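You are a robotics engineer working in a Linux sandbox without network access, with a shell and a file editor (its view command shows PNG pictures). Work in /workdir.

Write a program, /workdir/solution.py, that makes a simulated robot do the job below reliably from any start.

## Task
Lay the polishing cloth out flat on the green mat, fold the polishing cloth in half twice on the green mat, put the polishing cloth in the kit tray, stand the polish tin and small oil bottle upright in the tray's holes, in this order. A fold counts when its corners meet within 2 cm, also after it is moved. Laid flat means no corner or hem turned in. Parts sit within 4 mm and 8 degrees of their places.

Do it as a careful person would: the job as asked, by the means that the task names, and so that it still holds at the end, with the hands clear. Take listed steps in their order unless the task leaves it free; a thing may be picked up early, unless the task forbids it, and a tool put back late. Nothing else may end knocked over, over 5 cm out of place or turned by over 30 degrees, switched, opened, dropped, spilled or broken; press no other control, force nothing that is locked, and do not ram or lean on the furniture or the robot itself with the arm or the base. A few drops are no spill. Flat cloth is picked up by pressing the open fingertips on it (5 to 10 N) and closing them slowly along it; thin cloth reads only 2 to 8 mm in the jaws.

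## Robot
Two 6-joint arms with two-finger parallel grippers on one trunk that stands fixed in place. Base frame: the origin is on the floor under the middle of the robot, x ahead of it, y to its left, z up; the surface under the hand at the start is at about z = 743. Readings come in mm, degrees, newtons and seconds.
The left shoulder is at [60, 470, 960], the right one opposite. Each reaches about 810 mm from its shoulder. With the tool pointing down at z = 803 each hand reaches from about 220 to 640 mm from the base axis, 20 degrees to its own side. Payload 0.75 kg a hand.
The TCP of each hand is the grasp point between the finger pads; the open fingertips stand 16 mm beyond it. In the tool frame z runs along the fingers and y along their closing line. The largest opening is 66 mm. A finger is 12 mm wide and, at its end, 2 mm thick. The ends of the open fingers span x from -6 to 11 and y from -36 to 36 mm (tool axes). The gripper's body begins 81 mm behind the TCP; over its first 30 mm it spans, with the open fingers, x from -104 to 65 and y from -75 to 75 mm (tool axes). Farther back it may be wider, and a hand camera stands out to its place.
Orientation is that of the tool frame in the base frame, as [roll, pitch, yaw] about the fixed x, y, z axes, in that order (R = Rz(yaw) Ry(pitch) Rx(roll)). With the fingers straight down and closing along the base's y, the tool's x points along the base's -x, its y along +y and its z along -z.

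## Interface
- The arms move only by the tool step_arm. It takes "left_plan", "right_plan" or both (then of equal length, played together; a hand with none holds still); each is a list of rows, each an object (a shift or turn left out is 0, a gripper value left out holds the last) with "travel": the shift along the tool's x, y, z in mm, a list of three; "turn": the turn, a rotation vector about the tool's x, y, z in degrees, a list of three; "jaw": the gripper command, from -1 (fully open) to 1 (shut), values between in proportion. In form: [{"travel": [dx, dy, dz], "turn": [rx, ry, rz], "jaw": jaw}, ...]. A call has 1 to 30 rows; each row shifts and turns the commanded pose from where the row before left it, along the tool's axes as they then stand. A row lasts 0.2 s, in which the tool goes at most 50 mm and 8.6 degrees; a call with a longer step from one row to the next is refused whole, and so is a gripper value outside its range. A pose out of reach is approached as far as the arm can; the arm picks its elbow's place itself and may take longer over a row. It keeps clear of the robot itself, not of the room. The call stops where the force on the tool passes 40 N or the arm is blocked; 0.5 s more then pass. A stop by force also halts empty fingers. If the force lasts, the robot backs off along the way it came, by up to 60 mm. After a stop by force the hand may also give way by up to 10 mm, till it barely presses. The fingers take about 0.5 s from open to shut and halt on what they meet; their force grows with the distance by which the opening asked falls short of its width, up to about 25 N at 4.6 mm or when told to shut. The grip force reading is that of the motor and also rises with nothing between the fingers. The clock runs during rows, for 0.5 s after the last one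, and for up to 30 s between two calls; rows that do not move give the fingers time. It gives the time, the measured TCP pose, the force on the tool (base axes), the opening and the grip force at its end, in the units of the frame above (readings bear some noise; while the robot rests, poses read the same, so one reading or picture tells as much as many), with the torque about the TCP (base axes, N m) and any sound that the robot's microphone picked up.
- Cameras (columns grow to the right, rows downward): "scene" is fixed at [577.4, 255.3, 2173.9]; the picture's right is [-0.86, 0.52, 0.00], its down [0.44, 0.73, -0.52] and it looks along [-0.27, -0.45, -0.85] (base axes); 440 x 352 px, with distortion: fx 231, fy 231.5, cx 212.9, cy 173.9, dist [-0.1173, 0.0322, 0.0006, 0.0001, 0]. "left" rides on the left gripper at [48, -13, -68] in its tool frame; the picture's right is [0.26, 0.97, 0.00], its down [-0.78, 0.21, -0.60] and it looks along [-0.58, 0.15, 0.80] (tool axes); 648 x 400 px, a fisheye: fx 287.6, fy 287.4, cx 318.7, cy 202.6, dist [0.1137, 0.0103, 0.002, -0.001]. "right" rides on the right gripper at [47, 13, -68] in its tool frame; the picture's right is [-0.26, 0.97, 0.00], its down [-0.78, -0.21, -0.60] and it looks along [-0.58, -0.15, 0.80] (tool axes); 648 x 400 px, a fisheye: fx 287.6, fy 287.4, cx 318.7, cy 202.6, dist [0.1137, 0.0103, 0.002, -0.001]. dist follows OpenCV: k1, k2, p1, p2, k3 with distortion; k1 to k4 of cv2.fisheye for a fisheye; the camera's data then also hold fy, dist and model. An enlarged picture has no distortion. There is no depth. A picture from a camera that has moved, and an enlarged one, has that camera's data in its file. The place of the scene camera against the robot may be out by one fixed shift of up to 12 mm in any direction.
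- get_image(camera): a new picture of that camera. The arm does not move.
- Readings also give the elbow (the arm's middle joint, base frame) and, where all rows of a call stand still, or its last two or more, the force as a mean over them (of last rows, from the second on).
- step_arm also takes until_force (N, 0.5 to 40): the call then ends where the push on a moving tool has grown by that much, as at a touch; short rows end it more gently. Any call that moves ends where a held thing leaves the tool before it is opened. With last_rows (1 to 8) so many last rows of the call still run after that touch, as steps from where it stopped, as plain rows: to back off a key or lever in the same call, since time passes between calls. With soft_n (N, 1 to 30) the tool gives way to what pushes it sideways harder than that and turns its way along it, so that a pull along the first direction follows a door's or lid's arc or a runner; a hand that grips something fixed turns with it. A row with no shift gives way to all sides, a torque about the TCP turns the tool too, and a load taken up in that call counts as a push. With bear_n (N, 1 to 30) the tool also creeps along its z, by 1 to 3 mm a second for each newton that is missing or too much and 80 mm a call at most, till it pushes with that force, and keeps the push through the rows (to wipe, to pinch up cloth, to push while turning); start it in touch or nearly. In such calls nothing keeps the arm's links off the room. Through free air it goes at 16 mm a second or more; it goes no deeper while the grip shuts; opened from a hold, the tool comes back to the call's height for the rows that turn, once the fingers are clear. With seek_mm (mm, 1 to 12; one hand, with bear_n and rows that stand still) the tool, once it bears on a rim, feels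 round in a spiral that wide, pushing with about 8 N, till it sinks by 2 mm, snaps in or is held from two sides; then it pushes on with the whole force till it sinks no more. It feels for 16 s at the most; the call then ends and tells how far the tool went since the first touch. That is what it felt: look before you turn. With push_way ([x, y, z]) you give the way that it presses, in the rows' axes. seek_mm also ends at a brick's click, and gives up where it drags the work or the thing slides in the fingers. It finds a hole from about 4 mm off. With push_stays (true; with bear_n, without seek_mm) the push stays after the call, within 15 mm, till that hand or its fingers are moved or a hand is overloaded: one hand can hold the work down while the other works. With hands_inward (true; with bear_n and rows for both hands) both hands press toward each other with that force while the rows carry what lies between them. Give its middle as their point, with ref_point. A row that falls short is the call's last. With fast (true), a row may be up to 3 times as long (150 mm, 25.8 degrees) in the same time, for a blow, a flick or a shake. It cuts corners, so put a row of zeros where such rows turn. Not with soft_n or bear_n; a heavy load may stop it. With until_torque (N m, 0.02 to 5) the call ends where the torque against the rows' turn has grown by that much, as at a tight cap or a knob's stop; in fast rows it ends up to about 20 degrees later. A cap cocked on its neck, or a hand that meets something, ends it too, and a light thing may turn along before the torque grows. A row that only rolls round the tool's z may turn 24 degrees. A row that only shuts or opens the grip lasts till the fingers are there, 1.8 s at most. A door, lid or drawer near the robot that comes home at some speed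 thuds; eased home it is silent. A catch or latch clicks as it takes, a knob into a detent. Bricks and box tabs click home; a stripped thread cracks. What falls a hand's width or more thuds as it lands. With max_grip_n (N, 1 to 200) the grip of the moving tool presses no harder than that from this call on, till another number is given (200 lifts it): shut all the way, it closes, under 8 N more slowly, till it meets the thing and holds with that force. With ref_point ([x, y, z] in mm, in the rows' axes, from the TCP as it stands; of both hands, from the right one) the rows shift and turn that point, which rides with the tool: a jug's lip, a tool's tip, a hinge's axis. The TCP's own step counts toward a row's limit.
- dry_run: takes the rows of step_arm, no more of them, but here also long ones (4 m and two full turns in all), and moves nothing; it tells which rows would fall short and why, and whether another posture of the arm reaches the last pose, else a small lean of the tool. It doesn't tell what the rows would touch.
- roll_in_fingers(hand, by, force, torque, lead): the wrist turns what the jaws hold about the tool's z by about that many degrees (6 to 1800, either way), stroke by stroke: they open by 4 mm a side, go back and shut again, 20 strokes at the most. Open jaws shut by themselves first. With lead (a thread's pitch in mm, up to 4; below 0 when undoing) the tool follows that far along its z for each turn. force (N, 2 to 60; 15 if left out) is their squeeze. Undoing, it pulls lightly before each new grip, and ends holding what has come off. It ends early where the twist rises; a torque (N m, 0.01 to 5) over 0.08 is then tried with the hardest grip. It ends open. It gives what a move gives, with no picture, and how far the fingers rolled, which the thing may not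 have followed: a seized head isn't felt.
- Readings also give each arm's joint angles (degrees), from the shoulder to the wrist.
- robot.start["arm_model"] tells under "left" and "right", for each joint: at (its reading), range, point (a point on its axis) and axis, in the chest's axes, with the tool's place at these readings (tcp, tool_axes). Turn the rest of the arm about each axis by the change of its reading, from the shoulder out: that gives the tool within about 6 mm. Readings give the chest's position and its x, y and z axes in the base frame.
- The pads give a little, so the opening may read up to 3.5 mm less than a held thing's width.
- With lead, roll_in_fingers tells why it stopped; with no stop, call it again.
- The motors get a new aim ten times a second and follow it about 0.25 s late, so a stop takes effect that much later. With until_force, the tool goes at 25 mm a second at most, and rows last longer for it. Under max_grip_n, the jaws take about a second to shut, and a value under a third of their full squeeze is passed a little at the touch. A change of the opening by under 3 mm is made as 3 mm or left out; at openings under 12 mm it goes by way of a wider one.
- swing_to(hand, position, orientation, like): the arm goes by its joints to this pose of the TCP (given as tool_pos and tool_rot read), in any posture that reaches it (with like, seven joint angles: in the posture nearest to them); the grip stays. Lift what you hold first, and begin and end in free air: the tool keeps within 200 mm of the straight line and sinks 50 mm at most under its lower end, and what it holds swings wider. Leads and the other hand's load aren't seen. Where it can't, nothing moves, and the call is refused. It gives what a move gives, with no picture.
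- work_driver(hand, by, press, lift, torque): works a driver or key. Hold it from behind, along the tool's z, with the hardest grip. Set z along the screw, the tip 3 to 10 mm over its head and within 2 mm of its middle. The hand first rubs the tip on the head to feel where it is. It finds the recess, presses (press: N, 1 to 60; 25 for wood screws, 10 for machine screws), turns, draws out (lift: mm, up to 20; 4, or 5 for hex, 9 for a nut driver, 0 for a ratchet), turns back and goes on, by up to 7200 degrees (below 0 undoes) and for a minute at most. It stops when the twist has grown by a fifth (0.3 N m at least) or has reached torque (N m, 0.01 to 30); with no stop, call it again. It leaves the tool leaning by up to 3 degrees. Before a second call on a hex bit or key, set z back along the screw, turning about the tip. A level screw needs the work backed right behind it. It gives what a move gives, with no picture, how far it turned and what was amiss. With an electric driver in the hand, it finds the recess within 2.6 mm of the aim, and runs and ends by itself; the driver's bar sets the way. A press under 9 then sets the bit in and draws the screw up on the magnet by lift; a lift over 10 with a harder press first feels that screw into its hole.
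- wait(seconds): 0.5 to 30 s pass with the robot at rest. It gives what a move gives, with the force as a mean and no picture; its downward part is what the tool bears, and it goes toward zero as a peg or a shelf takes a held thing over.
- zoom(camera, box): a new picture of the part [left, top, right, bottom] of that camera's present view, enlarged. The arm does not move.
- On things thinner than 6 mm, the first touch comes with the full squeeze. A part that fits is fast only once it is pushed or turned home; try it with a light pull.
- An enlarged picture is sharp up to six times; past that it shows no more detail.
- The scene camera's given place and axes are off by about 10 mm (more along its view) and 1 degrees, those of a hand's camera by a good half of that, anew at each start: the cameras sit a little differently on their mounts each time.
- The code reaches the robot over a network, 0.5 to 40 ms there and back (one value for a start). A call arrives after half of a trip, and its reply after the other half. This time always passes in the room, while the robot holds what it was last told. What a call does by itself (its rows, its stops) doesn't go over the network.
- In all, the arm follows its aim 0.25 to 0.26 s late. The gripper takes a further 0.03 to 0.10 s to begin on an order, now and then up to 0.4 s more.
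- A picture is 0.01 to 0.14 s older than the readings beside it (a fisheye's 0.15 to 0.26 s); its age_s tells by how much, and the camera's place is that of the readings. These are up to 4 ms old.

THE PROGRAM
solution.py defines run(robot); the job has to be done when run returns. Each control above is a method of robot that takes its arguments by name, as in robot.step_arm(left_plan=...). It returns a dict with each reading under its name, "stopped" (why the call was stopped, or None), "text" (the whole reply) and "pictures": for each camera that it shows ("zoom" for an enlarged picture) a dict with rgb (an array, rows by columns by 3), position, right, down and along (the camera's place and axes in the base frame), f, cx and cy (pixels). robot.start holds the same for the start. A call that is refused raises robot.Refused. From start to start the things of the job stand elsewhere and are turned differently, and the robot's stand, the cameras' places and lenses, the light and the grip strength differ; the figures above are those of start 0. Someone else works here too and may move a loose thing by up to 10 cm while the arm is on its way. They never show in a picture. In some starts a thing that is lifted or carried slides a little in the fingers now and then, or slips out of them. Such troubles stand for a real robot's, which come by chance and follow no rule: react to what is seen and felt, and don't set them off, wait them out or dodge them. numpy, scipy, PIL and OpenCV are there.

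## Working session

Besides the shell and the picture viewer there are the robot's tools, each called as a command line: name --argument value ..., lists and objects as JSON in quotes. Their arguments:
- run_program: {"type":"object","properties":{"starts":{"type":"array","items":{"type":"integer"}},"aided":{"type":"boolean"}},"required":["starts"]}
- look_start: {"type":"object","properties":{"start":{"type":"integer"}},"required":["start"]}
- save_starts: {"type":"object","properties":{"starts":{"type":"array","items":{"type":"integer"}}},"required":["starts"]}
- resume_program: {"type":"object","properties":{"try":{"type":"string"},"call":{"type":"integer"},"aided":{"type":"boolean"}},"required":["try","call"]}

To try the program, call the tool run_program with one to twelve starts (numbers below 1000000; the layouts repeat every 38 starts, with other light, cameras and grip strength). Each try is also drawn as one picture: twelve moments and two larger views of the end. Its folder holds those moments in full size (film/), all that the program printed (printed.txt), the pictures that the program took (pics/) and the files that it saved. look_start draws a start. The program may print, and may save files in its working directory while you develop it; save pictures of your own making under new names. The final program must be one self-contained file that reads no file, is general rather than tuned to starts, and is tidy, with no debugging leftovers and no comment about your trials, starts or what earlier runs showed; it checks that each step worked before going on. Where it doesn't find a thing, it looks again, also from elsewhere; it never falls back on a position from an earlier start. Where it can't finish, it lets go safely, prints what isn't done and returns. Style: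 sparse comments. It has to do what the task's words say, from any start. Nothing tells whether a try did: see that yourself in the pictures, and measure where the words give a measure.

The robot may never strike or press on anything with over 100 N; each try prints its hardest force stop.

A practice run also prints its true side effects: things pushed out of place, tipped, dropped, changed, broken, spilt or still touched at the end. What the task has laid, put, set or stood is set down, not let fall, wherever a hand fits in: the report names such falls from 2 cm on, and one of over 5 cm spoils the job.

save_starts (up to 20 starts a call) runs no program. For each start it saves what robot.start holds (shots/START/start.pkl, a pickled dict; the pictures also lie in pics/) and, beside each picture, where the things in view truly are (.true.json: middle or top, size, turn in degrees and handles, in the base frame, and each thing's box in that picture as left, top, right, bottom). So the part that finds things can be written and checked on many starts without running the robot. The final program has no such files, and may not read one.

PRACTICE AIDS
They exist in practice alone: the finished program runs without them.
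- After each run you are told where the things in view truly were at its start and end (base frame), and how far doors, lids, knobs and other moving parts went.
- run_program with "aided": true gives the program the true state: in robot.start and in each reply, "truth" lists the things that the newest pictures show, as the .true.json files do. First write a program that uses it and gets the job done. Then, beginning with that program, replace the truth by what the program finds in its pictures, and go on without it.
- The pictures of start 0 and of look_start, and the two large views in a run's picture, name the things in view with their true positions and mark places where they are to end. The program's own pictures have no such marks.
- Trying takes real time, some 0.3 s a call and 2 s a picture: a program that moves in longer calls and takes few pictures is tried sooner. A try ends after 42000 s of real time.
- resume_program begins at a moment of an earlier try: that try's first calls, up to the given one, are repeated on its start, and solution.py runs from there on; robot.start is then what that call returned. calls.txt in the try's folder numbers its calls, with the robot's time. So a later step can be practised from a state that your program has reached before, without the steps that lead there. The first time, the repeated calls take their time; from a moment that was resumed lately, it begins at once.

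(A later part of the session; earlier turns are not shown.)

View /workdir/pics/a.png

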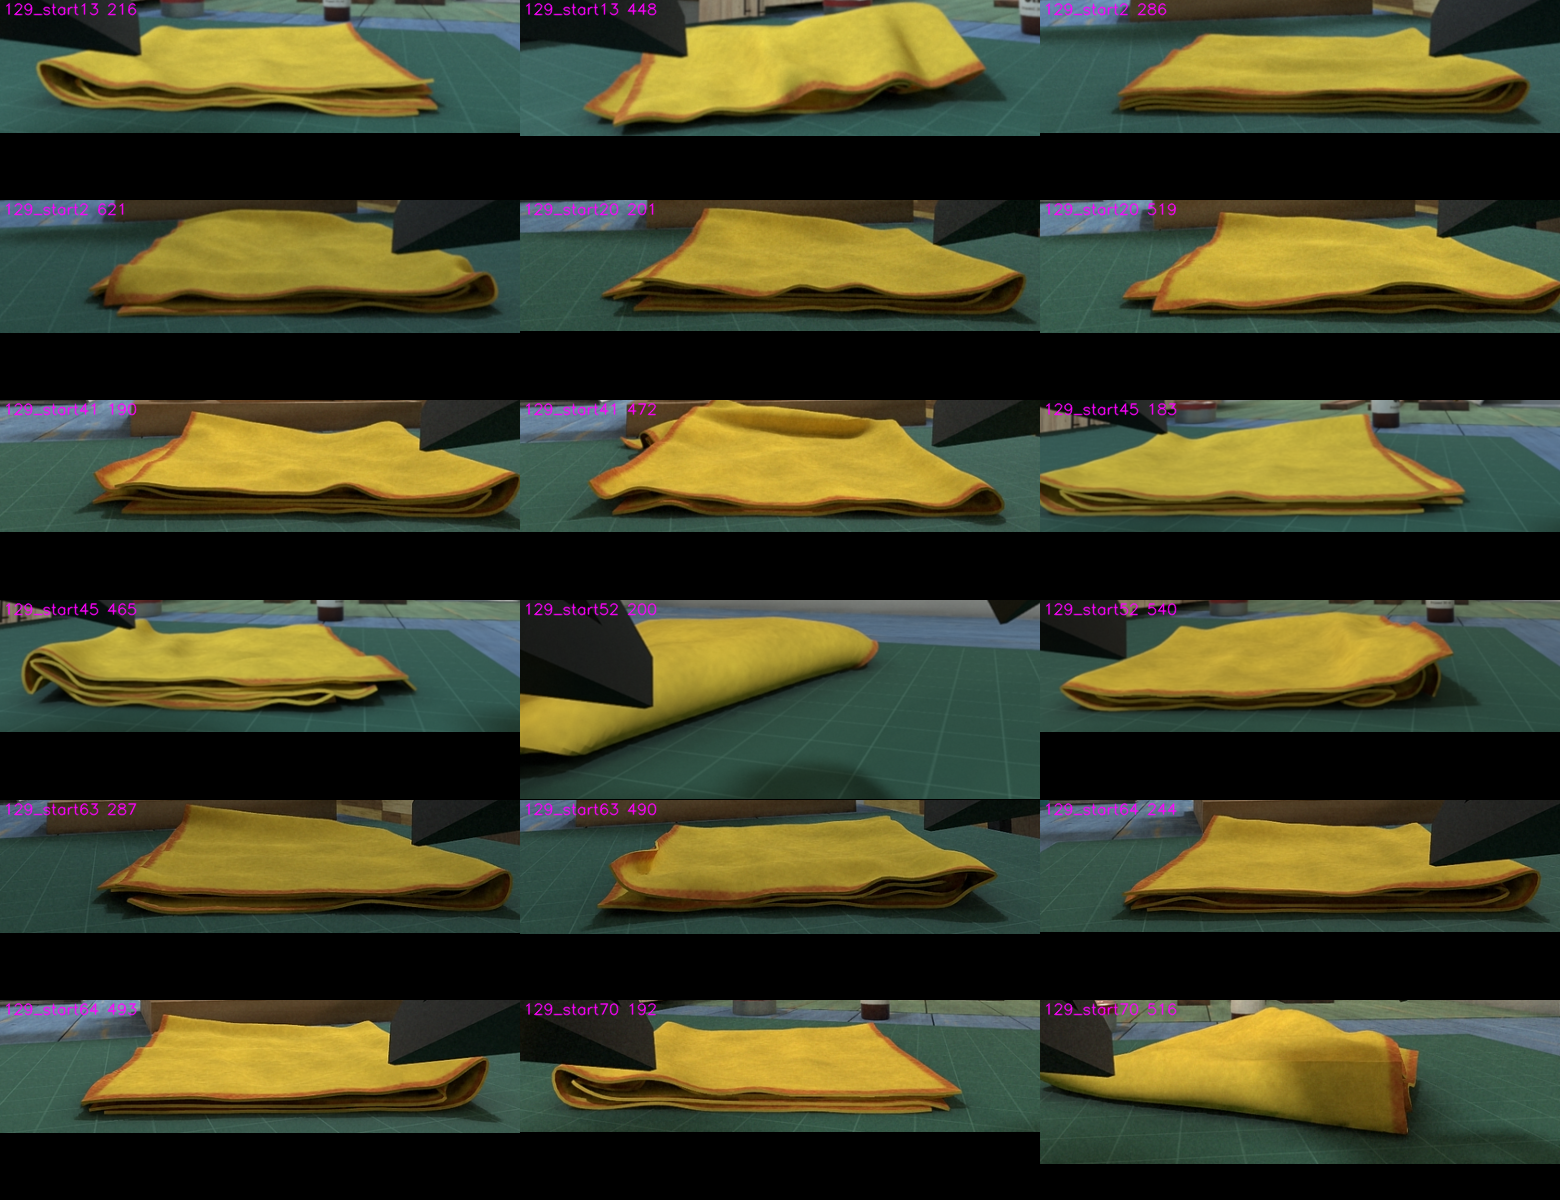

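```bash
cd /workdir; wc -l src/*.py dev/hook.py dev/x41.py dev/e45.py; cat src/f_cloth.py
```

```text
   152 src/a_geometry.py
   187 src/b_arm.py
   172 src/c_view.py
   357 src/d_rig.py
   219 src/e_clothsight.py
   482 src/f_cloth.py
   107 src/g_kitsight.py
   178 src/h_kit.py
   176 dev/hook.py
    28 dev/x41.py
    56 dev/e45.py
  2114 total
# ---------------------------------------------------------------- handling the cloth

# a pinch: how far its middle lies inside the edge, the jaws' gap before and after, and the force on the mat
Bite = collections.namedtuple("Bite", "depth gap hold press")
HEM = Bite(2.5, 20.0, 0.0, 7.0)
TOP_LAYER = Bite(20.0, 30.0, 0.0, 4.0)
CREASE = Bite(13.0, 30.0, 0.0, 3.5)
ALL_LAYERS = Bite(9.0, 46.0, 0.0, 10.0)
# a fold: the bearing from the lower half to the upper, the hands' tilts, how far the cloth hangs below them,
# and the place and bearing with which it ends
Fold = collections.namedtuple("Fold", "lengthwise tilts hang centre turn")


def bar_poses(rows, grips):
    """Poses of hands that hold the ends of a line; rows: x, y, z, bearing, length, pitch."""
    rows = np.reshape(rows, (-1, 6))
    turns = rot_z(rows[:, 3]) @ turn_about(0, rows[:, 5])
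    return {hand: frame(rows[:, :3] + SIDE[hand] * rows[:, 4:5] / 2 * turns[:, :, 0], turns @ grips[hand])
            for hand in HANDS}


class ClothWork:
    """Looks at the cloth, spreads it, folds it and packs it."""

    TRIES = 16
    PITCH = -35
    FIN = 8
    HOLD = 5.2
    PACK_PITCH = -35
    # how far from a corner its hem is pinched
    EAR = 28.0
    # the skew left in the open cloth, since the bottom layer falls back a little in the second fold
    BIAS = 4.0
    # the way of a crease that is laid down with all layers trailing taut: distance to go and height, in hangs
    DESCENT = [(1.57, 1.22), (1.55, 1.02), (1.15, 0.89), (0.87, 0.79), (0.48, 0.55), (0.23, 0.34), (0.07, 0.14), (0, 0)]

    def __init__(self, rig):
        self.rig = rig
        self.arms = rig.arms
        self.extent = box_of((0, 0), MAT_HALF - 40)
        self.side = 1 if rig.front[1] > 0 else -1
        self.place = self.best_place()
        strip = np.clip(rig.front + [-5, -42 * self.side], [100, 175] - MAT_HALF, MAT_HALF - [100, 175])
        self.folds = (Fold(0, (6, -6), 150, strip, 0),
                      Fold(90 * self.side, 24 * self.side + np.array([12, -12]), 135,
                           rig.front + [10, -35 * self.side], 20 * self.side))
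        self.bite = HEM

    def survey(self):
        """The cloth as both hands see it."""
        rig = self.rig
        for spare in (2, 1, 0):
            poses = {hand: arm.home for hand, arm in self.arms.items()}
            for hand in ("right", "left", "right"):
                pose = rig.lookout(hand, self.extent, partner=poses[OTHER[hand]])
                poses[hand] = poses[hand] if pose is None else pose
            rig.swing(poses, dict.fromkeys(HANDS, FULL_GAP))
            views = {hand: rig.look(hand) for hand in HANDS}
            centre = self.extent.mean(0)
            sheets = {hand: ClothMap(view, centre) for hand, view in views.items()}
            if min(sheet.area for sheet in sheets.values()) < 3000:
                self.extent = box_of(centre / 2, MAT_HALF + 60)
                continue
            aimed, self.extent = self.extent, hull_of(Patch(list(sheets.values())).ring, 15)
            missed = max(rig.hidden(hand, poses[hand][None], self.extent, self.arms[OTHER[hand]].goal) for hand in HANDS)
            if missed == 0 or norm(hull_of(aimed, 0) - self.extent).mean() < 25 or not spare:
                return Patch([ClothMap(rig.zoom(hand, views[hand], hull_of(sheet.points(), 25)), centre)
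                              for hand, sheet in sheets.items()])
        raise Failure("the polishing cloth was not found")

    def pinch_options(self, hand, point, inward, turn=0.0, tilt=None):
        """The poses for a pinch at a point with the jaws closing along inward, and their costs.

        The wrist is to have room for a turn afterwards. With a tilt asked for, the jaws keep square and level."""
        arm, yaw = self.arms[hand], bearing(inward) - 90
        skew, roll, leeway = (30, 1.5, 45) if tilt is None else (0, 0, 15)
        flips, skews, tilts = (a.ravel() for a in np.meshgrid([1, -1], np.arange(-skew, skew + 1, 10), np.arange(-42, 43, 6)))
        yaws = yaw + 90 * (1 - flips) + skews
        points = point + 4 * np.sign(tilts)[:, None] * heading(yaws)
        poses = frame(np.c_[points, 1 + 6 * np.abs(np.sin(np.radians(tilts)))],
                      rot_vec(at(roll * heading(yaw), 0)) @ rot_z(yaws) @ rot_y(180 - tilts))
        twists = wrap(yaws - arm.outward(point)) + np.c_[[0, turn + arm.outward(point) + SIDE[hand] * 55]]
        spare = arm.high[1] - arm.solve(poses)[:, 1]
        costs = ((flips * tilts - (tilt or 0)) / leeway) ** 2 + (skews / 35) ** 2 + ((twists / 160) ** 8).sum(0)
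        costs += (np.maximum(12 - spare, 0) / 16) ** 2
        ok = self.rig.clear_above(hand, poses) & (spare > 1.5)
        return poses[ok], costs[ok]

    def best_option(self, aims):
        """The cost and the poses of the best pinch by one hand or both; no poses if there is none."""
        poses, costs = zip(*(self.pinch_options(hand, *aim) for hand, aim in aims.items()))
        total = sum(np.ix_(*costs))
        picks = np.unravel_index(np.argsort(total, None)[:3000], total.shape)
        ok = np.ones(len(picks[0]), bool)
        if len(aims) == 2:
            ok = self.rig.apart({hand: self.arms[hand].solve(T)[i] for hand, T, i in zip(aims, poses, picks)}) > 10
        if not ok.any():
            return np.inf, None
        best = tuple(i[np.argmax(ok)] for i in picks)
        return total[best], {hand: T[i] for hand, T, i in zip(aims, poses, best)}

    def pinch(self, poses, edges, ways, bite):
        """Presses the open fingertips on hems and closes them, so that each hand holds some cloth.

        Each hand has a point of its edge and the way inward, or a corner and also the way along the hem.
        A hand that fails tries again with a deeper bite."""
        rig, empty, gap = self.rig, dict(poses), bite.gap

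        def above(height):
            return {hand: shifted(T, height * UP) for hand, T in empty.items()}

        rig.withdraw([hand for hand in HANDS if hand not in poses])
        rig.swing(above(65), dict.fromkeys(poses, gap))
        for deeper, roll in ((0, 0), (1, 3), (3, -3), (5, 1)):
            gap += deeper
            for hand, pose in empty.items():
                edge, inward = self.find_edge(hand, edges[hand], ways[hand]), ways[hand][0]
                options = frame(pose[:3, 3] + at(edge - edges[hand] + deeper / 2 * inward, 0),
                                rot_vec(at(-roll * perp(inward), 0)) @ pose[:3, :3] @ rot_y([0, 4, -4, 8, -8]))
                margins = self.arms[hand].margin(shifted(options, at(4 * inward, 0)))
                if margins.max() < -1:
                    raise Failure("a hem was out of reach")
                empty[hand], edges[hand] = options[np.argmax(np.minimum(margins, 2))], edge
            rig.move(above(16), 70, dict.fromkeys(empty, gap), rest=1, close=True)
            rig.trim(empty)
            rig.move(above(0), 30, close=True)
            self.scoop(empty, ways, gap, bite.hold, bite.press)
            empty = {hand: T for hand, T in empty.items() if self.arms[hand].gap < 0.9}
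            if not empty:
                break
            rig.move({hand: shifted(self.arms[hand].target, -12 * UP) for hand in empty}, 50, close=True)
            rig.jaws(empty, [14, gap])
            rig.move({hand: [above(12)[hand], above(55)[hand]] for hand in empty}, 80, close=True)
        if empty or not self.holding(poses):
            raise Failure("the fingers did not take the cloth")

    def scoop(self, poses, ways, gap, hold, press):
        """Closes the jaws on the mat with the inner fingers all but standing still, and lifts the hands a little."""
        rig, share = self.rig, np.arange(1, 13) / 12
        strides = {hand: at(0.4 * gap * T[:2, 1] * np.round(T[:2, 1] @ ways[hand][0]), 0) for hand, T in poses.items()}
        joints = {hand: self.arms[hand].solve(np.array([shifted(T, k * strides[hand]) for k in share])) for hand, T in poses.items()}
        rig.jaws(poses, [gap] * 2, [press / 2, press])
        rig.follow(joints, dict.fromkeys(poses, gap + (hold - gap) * share[1::2].repeat(2)), press)
        rig.jaws(poses, [hold] * 3, [press, press, 0])
        rig.move({hand: shifted(T, strides[hand] + 20 * UP) for hand, T in poses.items()}, 60, close=True)

    def rub(self, ways, gaps):
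        """Presses the fingertips on the cloth and takes them through these poses and gaps."""
        rig = self.rig

        def above(height, row=0):
            return {hand: shifted(way[row], height * UP) for hand, way in ways.items()}

        rig.swing(above(50), dict.fromkeys(ways, gaps[0]))
        rig.move(above(16), 70, rest=1, close=True)
        rig.trim(ways)
        rig.move(above(0), 30, close=True)
        rig.jaws(ways, [gaps[0]] * 2, [2.5, 5])
        rig.follow({hand: self.arms[hand].solve(way) for hand, way in ways.items()}, dict.fromkeys(ways, gaps), 5)
        rig.move(above(50, -1), 70, close=True)

    def stroke(self, poses, ends, inwards):
        """Pins the cloth with the inner fingertips, smooths it out with the outer ones, and presses these on the ends."""
        ways, gaps, rolls = {}, np.r_[10:65:6, 64, 64, 64, 64], np.r_[8:3.2:10j, 3.2, 0.5, 0.5, 0.5]
        for hand, T in poses.items():
            sense = np.sign(T[:2, 1] @ inwards[hand])
            turns = rot_vec(np.outer(sense * rolls, at(perp(T[:2, 1]), 0))) @ T[:3, :3]
            pin = at(ends[hand] + sense * (gaps[-1] + 7) * T[:2, 1], T[2, 3])
            ways[hand] = frame(pin - sense * 0.55 * gaps[:, None] * turns[:, :, 1], turns)
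        self.rub(ways, gaps)

    def stretch(self, patch):
        """Draws the ends of the open cloth's shorter diagonal apart, and toward their places on the mat."""
        skew = patch.skew + self.BIAS * self.side
        corners = dict(zip(HANDS, sorted(patch.corners[int(skew > 0)::2], key=lambda corner: -corner[1])))
        gain, aims, slides = abs(skew) / 2 + 4.3, {}, {}
        limit = 30 * (self.misfits(patch)[1] > 0.7)
        for hand, corner in corners.items():
            half = (corner - corners[OTHER[hand]]) / 2
            slides[hand] = np.clip(self.place + norm(half) * unit(np.sign(half)) - corner, -limit, limit) + gain * unit(half)
            aims[hand] = corner - 45 * unit(half) + slides[hand] / 2, perp(unit(half))
        _, poses = self.best_option(aims)
        if poses:
            self.rub({hand: np.array([shifted(T, at(share * slides[hand], 0)) for share in np.r_[-0.5:0.5:7j, 0.5]])
                      for hand, T in poses.items()}, np.full(8, 20))

    def smooth(self, corners, ways):
        """Strokes out the kinks that pinches leave beside corners."""
        for ear, slant in ((self.EAR, 0), (7, 0.6)):
            ends = {hand: corners[hand] + ear * ways[hand][1] for hand in corners}
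            inwards = {hand: unit([1, slant] @ ways[hand]) for hand in corners}
            _, poses = self.best_option({hand: (ends[hand] + 36 * inwards[hand], inwards[hand]) for hand in corners})
            if poses:
                self.stroke(poses, ends, inwards)

    def find_edge(self, hand, guess, ways):
        """The hem or corner below a hand, where its own camera shows it; else the guess."""
        sheet = ClothMap(self.rig.look(hand), guess)
        corner = sheet.corner(guess, ways, 20) if len(ways) == 2 else None
        guess = guess if corner is None else corner
        return guess + (sheet.border(guess + 24 * sum(ways[1:]), ways[0], 20) or 0) * ways[0]

    def holding(self, hands=HANDS):
        return all(0.3 < self.arms[hand].gap < 15 for hand in hands)

    def carry(self, ways, speed, ease=True):
        """Takes the hands, with the cloth in them, along their ideal ways."""
        poses = self.rig.steer(ways)
        for _ in range(5):
            stop = self.rig.move(poses, speed, ease=ease)
            # the robot also reports a loss where cloth merely settles in the jaws
            if "left the tool" not in stop or not self.holding(ways):
                break
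            done = np.argmin(sum(norm((T - self.arms[hand].pose)[:, :3, 3]) for hand, T in poses.items()))
            poses = {hand: T[done:] for hand, T in poses.items()}
        if stop or not self.holding(ways):
            raise Failure("the cloth slipped, or an arm was stopped")

    def attempt(self, step, *arguments):
        """Runs a step and leaves the hands free, whatever comes of it; tells whether it worked."""
        try:
            step(*arguments)
            return True
        except Failure as failure:
            print("Trying again:", failure)
            return False
        finally:
            self.let_down()

    def let_down(self):
        """Draws what the hands still hold out on the mat, and frees them."""
        holders = [hand for hand in HANDS if self.holding([hand])]
        shut = [hand for hand in HANDS if hand not in holders and self.arms[hand].gap < 15]
        if shut:
            self.rig.jaws(shut, [HEM.gap])
        if holders:
            self.rig.withdraw([hand for hand in HANDS if hand not in holders])
            points = np.array([self.arms[hand].target[:3, 3] for hand in holders])
            middle = points.mean(0)
            end = self.place + [np.ptp(points[:, 0]) / 2 - 90, 170 * np.mean([SIDE[hand] for hand in holders])]
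            shift = at((end - middle[:2]) * min(middle[2] / 250, 1), 15 - middle[2])
            with contextlib.suppress(Failure):
                self.carry({hand: shifted(self.arms[hand].target, shift) for hand in holders}, 120)
            self.release(holders, -np.eye(2)[0] * (middle[2] > 50))
        if holders or shut:
            self.extent = box_of((0, 0), MAT_HALF - 40)

    def release(self, hands, onward):
        """Opens the jaws, keeping the lower fingertip at its height, and draws them off the cloth."""
        rig = self.rig
        poses = {hand: self.arms[hand].target for hand in hands}
        gaps = np.array([14, 20, 26, 26, 26])
        rig.follow({hand: self.arms[hand].solve(np.array([shifted(T, at(onward * gap / 5, 1 + gap / 2 * abs(T[2, 1]))) for gap in gaps]))
                    for hand, T in poses.items()}, dict.fromkeys(hands, gaps))
        rig.move(rig.steer({hand: [shifted(self.arms[hand].target, at(26 * onward, z)) for z in (3, 60)] for hand in hands}), 70, close=True)

    def best_place(self):
        """The place on the mat for the open cloth's middle from which the hands best take its far corners."""
        free, wanted = MAT_HALF - CLOTH / 2 - [20, 16], self.rig.front - [15, 22 * self.side]

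        def cost(place):
            options = [self.pinch_options(hand, place + [CLOTH / 2 + slack, SIDE[hand] * (CLOTH / 2 - self.EAR)], heading(180))
                       for hand in HANDS for slack in (-4, 8)]
            return norm(place - wanted) / 100 + min(sum(costs.min(initial=5) for _, costs in options), 9)

        return min(np.clip(wanted, -free, free) + np.outer(np.arange(0, 90, 15), [0, -self.side]), key=cost)

    @property
    def bar(self):
        """The line between the hands, as a row for bar_poses."""
        left, right = (self.arms[hand].target[:3, 3] for hand in HANDS)
        return np.r_[(left + right) / 2, 90 + wrap(bearing(left - right) - 90), norm(left - right), 0]

    def hem_pinch(self, views, shunned, bite, flip):
        """The pinch of the best stretch of hem at both ends, how the hands sit on it, and its length.

        With flip, the cloth is to come down on its other face."""
        choices = []
        for spots in views:
            first, last, length, worth = spots.runs()
            fresh = np.prod([1 - 0.6 * (norm(spots.points - p) < 15) for p in [(1e3, 1e3), *shunned]], 0)
            ease = {hand: fresh * np.interp(norm(spots.points - arm.root), [590, 660, 715], [1, 0.85, 0])
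                    for hand, arm in self.arms.items()}
            for sense, ends in ((1, (first, last)), (-1, (last, first)))[int(flip):]:
                turns = wrap(90 - bearing(spots.points[ends[0]] - spots.points[ends[1]]))
                score = worth * ease["left"][ends[0]] * ease["right"][ends[1]] * np.interp(np.abs(turns), [0, 95, 120], [1, 0.85, 0])
                for _ in range(5):
                    k = np.argmax(score)
                    holds = {hand: spots.hold(i[k], sense * SIDE[hand]) for hand, i in zip(HANDS, ends)}
                    choices.append((score[k], sense, holds, length[k]))
                    score = score * (np.abs(first - first[k]) + np.abs(last - last[k]) > 8)
        for score, sense, holds, length in sorted(choices, key=lambda choice: -choice[0]):
            edges, ways = ({hand: hold[k] for hand, hold in holds.items()} for k in (0, 1))
            yaws = {hand: bearing(sense * perp(ways[hand][0])) for hand in HANDS}
            cost, poses = self.best_option({
                hand: (edges[hand] + [bite.depth, self.EAR][:len(ways[hand])] @ ways[hand], ways[hand][0], wrap(90 - yaw))
                for hand, yaw in yaws.items()})
            if cost < 2.5 and score > 0.02:
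                return (poses, edges, ways, bite), {hand: rot_z(-yaws[hand]) @ T[:3, :3] for hand, T in poses.items()}, length
        return None

    def lay_out(self, pinch, grips, length):
        """Hangs the cloth by a hem, draws that taut, and lays the cloth down toward the robot."""
        self.pinch(*pinch)
        end = self.place - [CLOTH / 2 - 16, 0]
        first, span = self.bar, max(min(length, 270) - 20, self.bar[4] - 10)
        aside = max(abs(end[1] - arm.root[1]) for arm in self.arms.values()) - span / 2
        reach = np.sqrt(np.interp(span, [120, 250], [720, 755]) ** 2 - aside ** 2)
        start = np.array([min(end[0] + 410, self.arms["left"].root[0] + reach), end[1]])
        top = np.r_[start, CLOTH + 35, 90, span, 0]
        share = np.linspace(0, 1, 9)[1:, None] ** [1.8, 1, 0.7, 1, 1, 1]
        self.carry(bar_poses(first + share * (top - first), grips), 150)
        taut = span
        while span < taut + 10 and span < 400:
            span += 22
            self.carry(bar_poses([*top[:4], span, 0], grips), 60, False)
            taut = norm((self.arms["left"].pose - self.arms["right"].pose)[:3, 3])
        hang = np.hypot(CLOTH, CLOTH - min(taut + 20, CLOTH)) + max(taut - CLOTH, 0) / 2
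        way = [(start[0] - 5, min(hang + 5, top[2]), 0), (start[0] - 100, hang - 45, 0), (end[0] + 55, 32, -35), (end[0], 11, -35)]
        self.carry(bar_poses([(x, end[1], z, 90, taut + 2, pitch) for x, z, pitch in way], grips), 110)
        self.release(HANDS, np.array([-1.0, 0.0]))
        self.extent = box_of(self.place, [CLOTH / 2 + 15] * 2)

    def corner_pinch(self, views, shunned):
        """The best pinch by one hand, at a corner if there is one."""
        choices = []
        for spots, (hand, arm) in itertools.product(views, self.arms.items()):
            score = (0.02 + spots.grade) * (0.3 + ndimage.maximum_filter1d(spots.corner, 11, mode="wrap"))
            score *= np.prod([1 - 0.6 * (norm(spots.points - p) < 15) for p in [(1e3, 1e3), *shunned]], 0)
            score *= np.interp(norm(spots.points - arm.root), [400, 590, 700], [1, 0.9, 0])
            for i in np.argsort(-score)[:12:4]:
                _, poses = self.best_option({hand: (spots.points[i] + HEM.depth * spots.inward[i], spots.inward[i])})
                if poses:
                    choices.append((score[i], hand, poses[hand], spots.points[i], spots.inward[[i]]))
        if not choices:
            raise Failure("the polishing cloth is out of reach")
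        return max(choices, key=lambda choice: choice[0])[1:]

    def trail(self, hand, pose, edge, ways, bite):
        """Hangs the cloth from one hand and draws it out along the mat, to bring other hems to light."""
        arm = self.arms[hand]
        self.pinch({hand: pose}, {hand: edge}, {hand: ways}, bite)
        points = [at(edge, 250), at(arm.root + 700 * unit(self.place + [40, 0] - arm.root), 440),
                  at(self.place + [-90, SIDE[hand] * 150], 75)]
        self.carry({hand: [hand_pose(p, arm.outward(p)) for p in points]}, 150)

    def unpack(self, patch, tray):
        """Takes the cloth out of the tray again, by its top layer."""
        corner = np.argmax(patch.hemmed + np.roll(patch.hemmed, 1))
        point = patch.centre + 0.55 * (patch.corners[corner] - patch.centre)
        inside = np.clip((apply(np.linalg.inv(tray), at(point, 0)) - WELL)[:2], 50 - WELL_HALF, WELL_HALF - 50)
        point = apply(tray, WELL + at(inside, TRAY_FLOOR + 5))
        hand = self.rig.nearer(point)
        yaw = self.arms[hand].outward(point)
        with self.rig.touching("tray"):
            self.trail(hand, hand_pose(point, yaw), point[:2], heading([yaw + 90]), TOP_LAYER)

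    def turn_out(self, patch):
        """Pushes up a corner that lies turned in."""
        k = np.argmax(patch.blunt)
        inward = unit(patch.centre - patch.corners[k])
        end = patch.corners[k] + (1.4 * patch.stray - 33) * inward
        hand = HANDS[int(inward[1] > 0)]
        _, poses = self.best_option({hand: (end + 36 * inward, inward)})
        if poses:
            self.rig.withdraw([OTHER[hand]])
            self.stroke(poses, {hand: end}, {hand: inward})

    def neaten(self, patch):
        """Smooths the corners of the open cloth and pulls it square; returns it as it then lies."""
        if patch.stray > 22:
            self.attempt(self.turn_out, patch)
        for way in (heading(0), heading(180)):
            self.attempt(self.smooth, *patch.hem_ends(way))
        for _ in range(5):
            if max(self.misfits(patch)) > 1:
                self.attempt(self.stretch, patch)
            patch = self.survey()
            if max(self.misfits(patch)) < 1 or patch.unevenness > 1.5:
                break
        return patch

    def misfits(self, patch):
        """Two numbers that are below 1 if the open cloth lies square, and in its place."""
        return abs(patch.skew + self.BIAS * self.side) / 4.5, (np.abs(patch.corners - self.place).max() - CLOTH / 2) / 24

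    def spread(self):
        """Works the cloth till it lies flat on the mat."""
        shunned, areas = [], []
        for attempt in range(self.TRIES):
            patch = self.survey()
            is_open = patch.area > 0.93 * CLOTH ** 2 and patch.unevenness < 4.5
            if is_open and patch.blunt.max() < max(patch.stray, 12):
                patch = self.neaten(patch)
            flat = patch.unevenness < 1 + 0.03 * attempt
            if flat and (np.abs(patch.ring) < MAT_HALF + 3).all():
                return patch
            views = [Spots(*patch.sheets), Spots(*patch.sheets[::-1])]
            areas.append(patch.area / CLOTH ** 2)
            stuck = len(areas) > 2 and max(areas[-2:]) < min(areas[-3] + 0.04, 0.75)
            plan = None if stuck else self.hem_pinch(views, shunned, self.bite, is_open and not flat)
            if plan is None:
                plan = self.corner_pinch(views, shunned)
                self.attempt(self.trail, *plan, HEM)
                areas, shunned = [], [*shunned, plan[2]]
            elif self.attempt(self.lay_out, *plan):
                shunned = []
            else:
                areas, shunned = [], [*shunned, *plan[0][1].values()]
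            self.bite = HEM
        raise Failure("the polishing cloth could not be laid flat")

    def take_crease(self, patch, fold):
        """Pinches the cloth at both ends of the crease to be; returns how the hands sit on it."""
        side = np.argmax(patch.inward @ heading(fold.lengthwise))
        lengthwise = perp(unit(patch.inward[side - 1] - patch.inward[side - 3]))
        edges, ways = ({hand: values[side - 2 + SIDE[hand]] for hand in HANDS}
                       for values in (patch.middles, patch.inward[:, None]))
        _, poses = self.best_option({hand: (edges[hand] + CREASE.depth * ways[hand][0], lengthwise, fold.turn - fold.lengthwise, tilt)
                                     for hand, tilt in zip(HANDS, fold.tilts)})
        if not poses:
            raise Failure("the middle of the cloth is out of reach")
        self.pinch(poses, edges, ways, CREASE)
        return {hand: rot_z(-self.bar[3]) @ T[:3, :3] for hand, T in poses.items()}

    def deepen(self):
        """Draws the pinched crease up into a fin and takes that lower down, so that the inner layer is held too."""
        poses = {hand: arm.target for hand, arm in self.arms.items()}
        self.rig.move({hand: shifted(T, self.FIN * UP) for hand, T in poses.items()}, 60, close=True)
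        self.rig.jaws(HANDS, [14, 26, 26])
        self.rig.move({hand: shifted(T, -15 * UP) for hand, T in poses.items()}, 50, close=True)
        self.rig.jaws(HANDS, [18, 12.5, *[self.HOLD] * 3])

    def lay_fold(self, grips, fold):
        """Lifts the crease till the halves hang side by side, and lays them down; returns the cloth as it then lies."""
        first = self.bar
        rows = [(*fold.centre + (CLOTH / 4 + 3 + (short - 1) * fold.hang) * heading(fold.turn), 11 + rise * (fold.hang - 11),
                 90 + fold.turn, first[4] + 1, self.PITCH) for short, rise in self.DESCENT]
        for row in ((*first[:2], fold.hang + 35, *first[3:]), rows[0]):
            self.carry(bar_poses(row, grips), 90)
            self.rig.pause(1.0)
        self.carry(bar_poses(rows[1:], grips), 60)
        self.release(HANDS, -1.5 * heading(fold.turn))
        self.extent = box_of(fold.centre, np.abs(rot_z(fold.turn)[:2, :2]) @ [CLOTH / 4, first[4] / 2] + 30)
        self.bite = TOP_LAYER
        return self.survey()

    def pack(self, patch, tray):
        """Draws the folded cloth by the middle of its last fold over the tray's rim into the well."""
        rig, well = self.rig, apply(tray, WELL)[:2]
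        hand = rig.nearer(well)
        side = np.argmax(patch.inward[:, 0])
        edge, inward = patch.middles[side], patch.inward[side]
        _, poses = self.best_option({hand: (edge + ALL_LAYERS.depth * inward, inward, 90, 0)})
        if not poses:
            raise Failure("the folded cloth is out of reach")
        self.pinch(poses, {hand: edge}, {hand: inward[None]}, ALL_LAYERS)
        grip = rot_z(-bearing(-inward)) @ self.arms[hand].target[:3, :3]
        across = tray[:2, 1] * np.sign(tray[:2, 1] @ (well - patch.centre))
        bends = np.array([patch.centre, patch.centre - 70 * inward, well - 0.85 * norm(well - patch.centre) * across, well - 120 * across, well])
        track = BPoly(bends[:, None], [0, 1])
        share = np.linspace(0, 1, 12)[1:]
        ahead = unit(track(share, 1))
        points = track(share) + (norm(edge - patch.centre) - 24) * ahead
        runs, marks = (points - points[-1]) @ across, [-450, -255, -175, -60, 0]
        heights = np.interp(runs, marks, [30, 57, 105, 100, TRAY_FLOOR + 16])
        # with the fingertips leading, the layers stay equally taut
        pitches = np.interp(runs, marks, [-15, *[self.PACK_PITCH] * 3, -15])
        with rig.touching("tray"):
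            try:
                self.carry({hand: frame(np.c_[points, heights], rot_z(bearing(ahead)) @ rot_y(pitches) @ grip)}, 120)
            finally:
                self.release([hand], 0.4 * across)

    def in_tray(self, tray):
        """The cloth as it lies in the tray, or None."""
        well = apply(tray, WELL)
        hand = self.rig.nearer(well)
        self.rig.withdraw([OTHER[hand]])
        view = self.rig.inspect(hand, box_of(well, WELL_HALF))
        sheet = view and ClothMap(view, well)
        return Patch([sheet]) if sheet and sheet.area > 3000 else None
```

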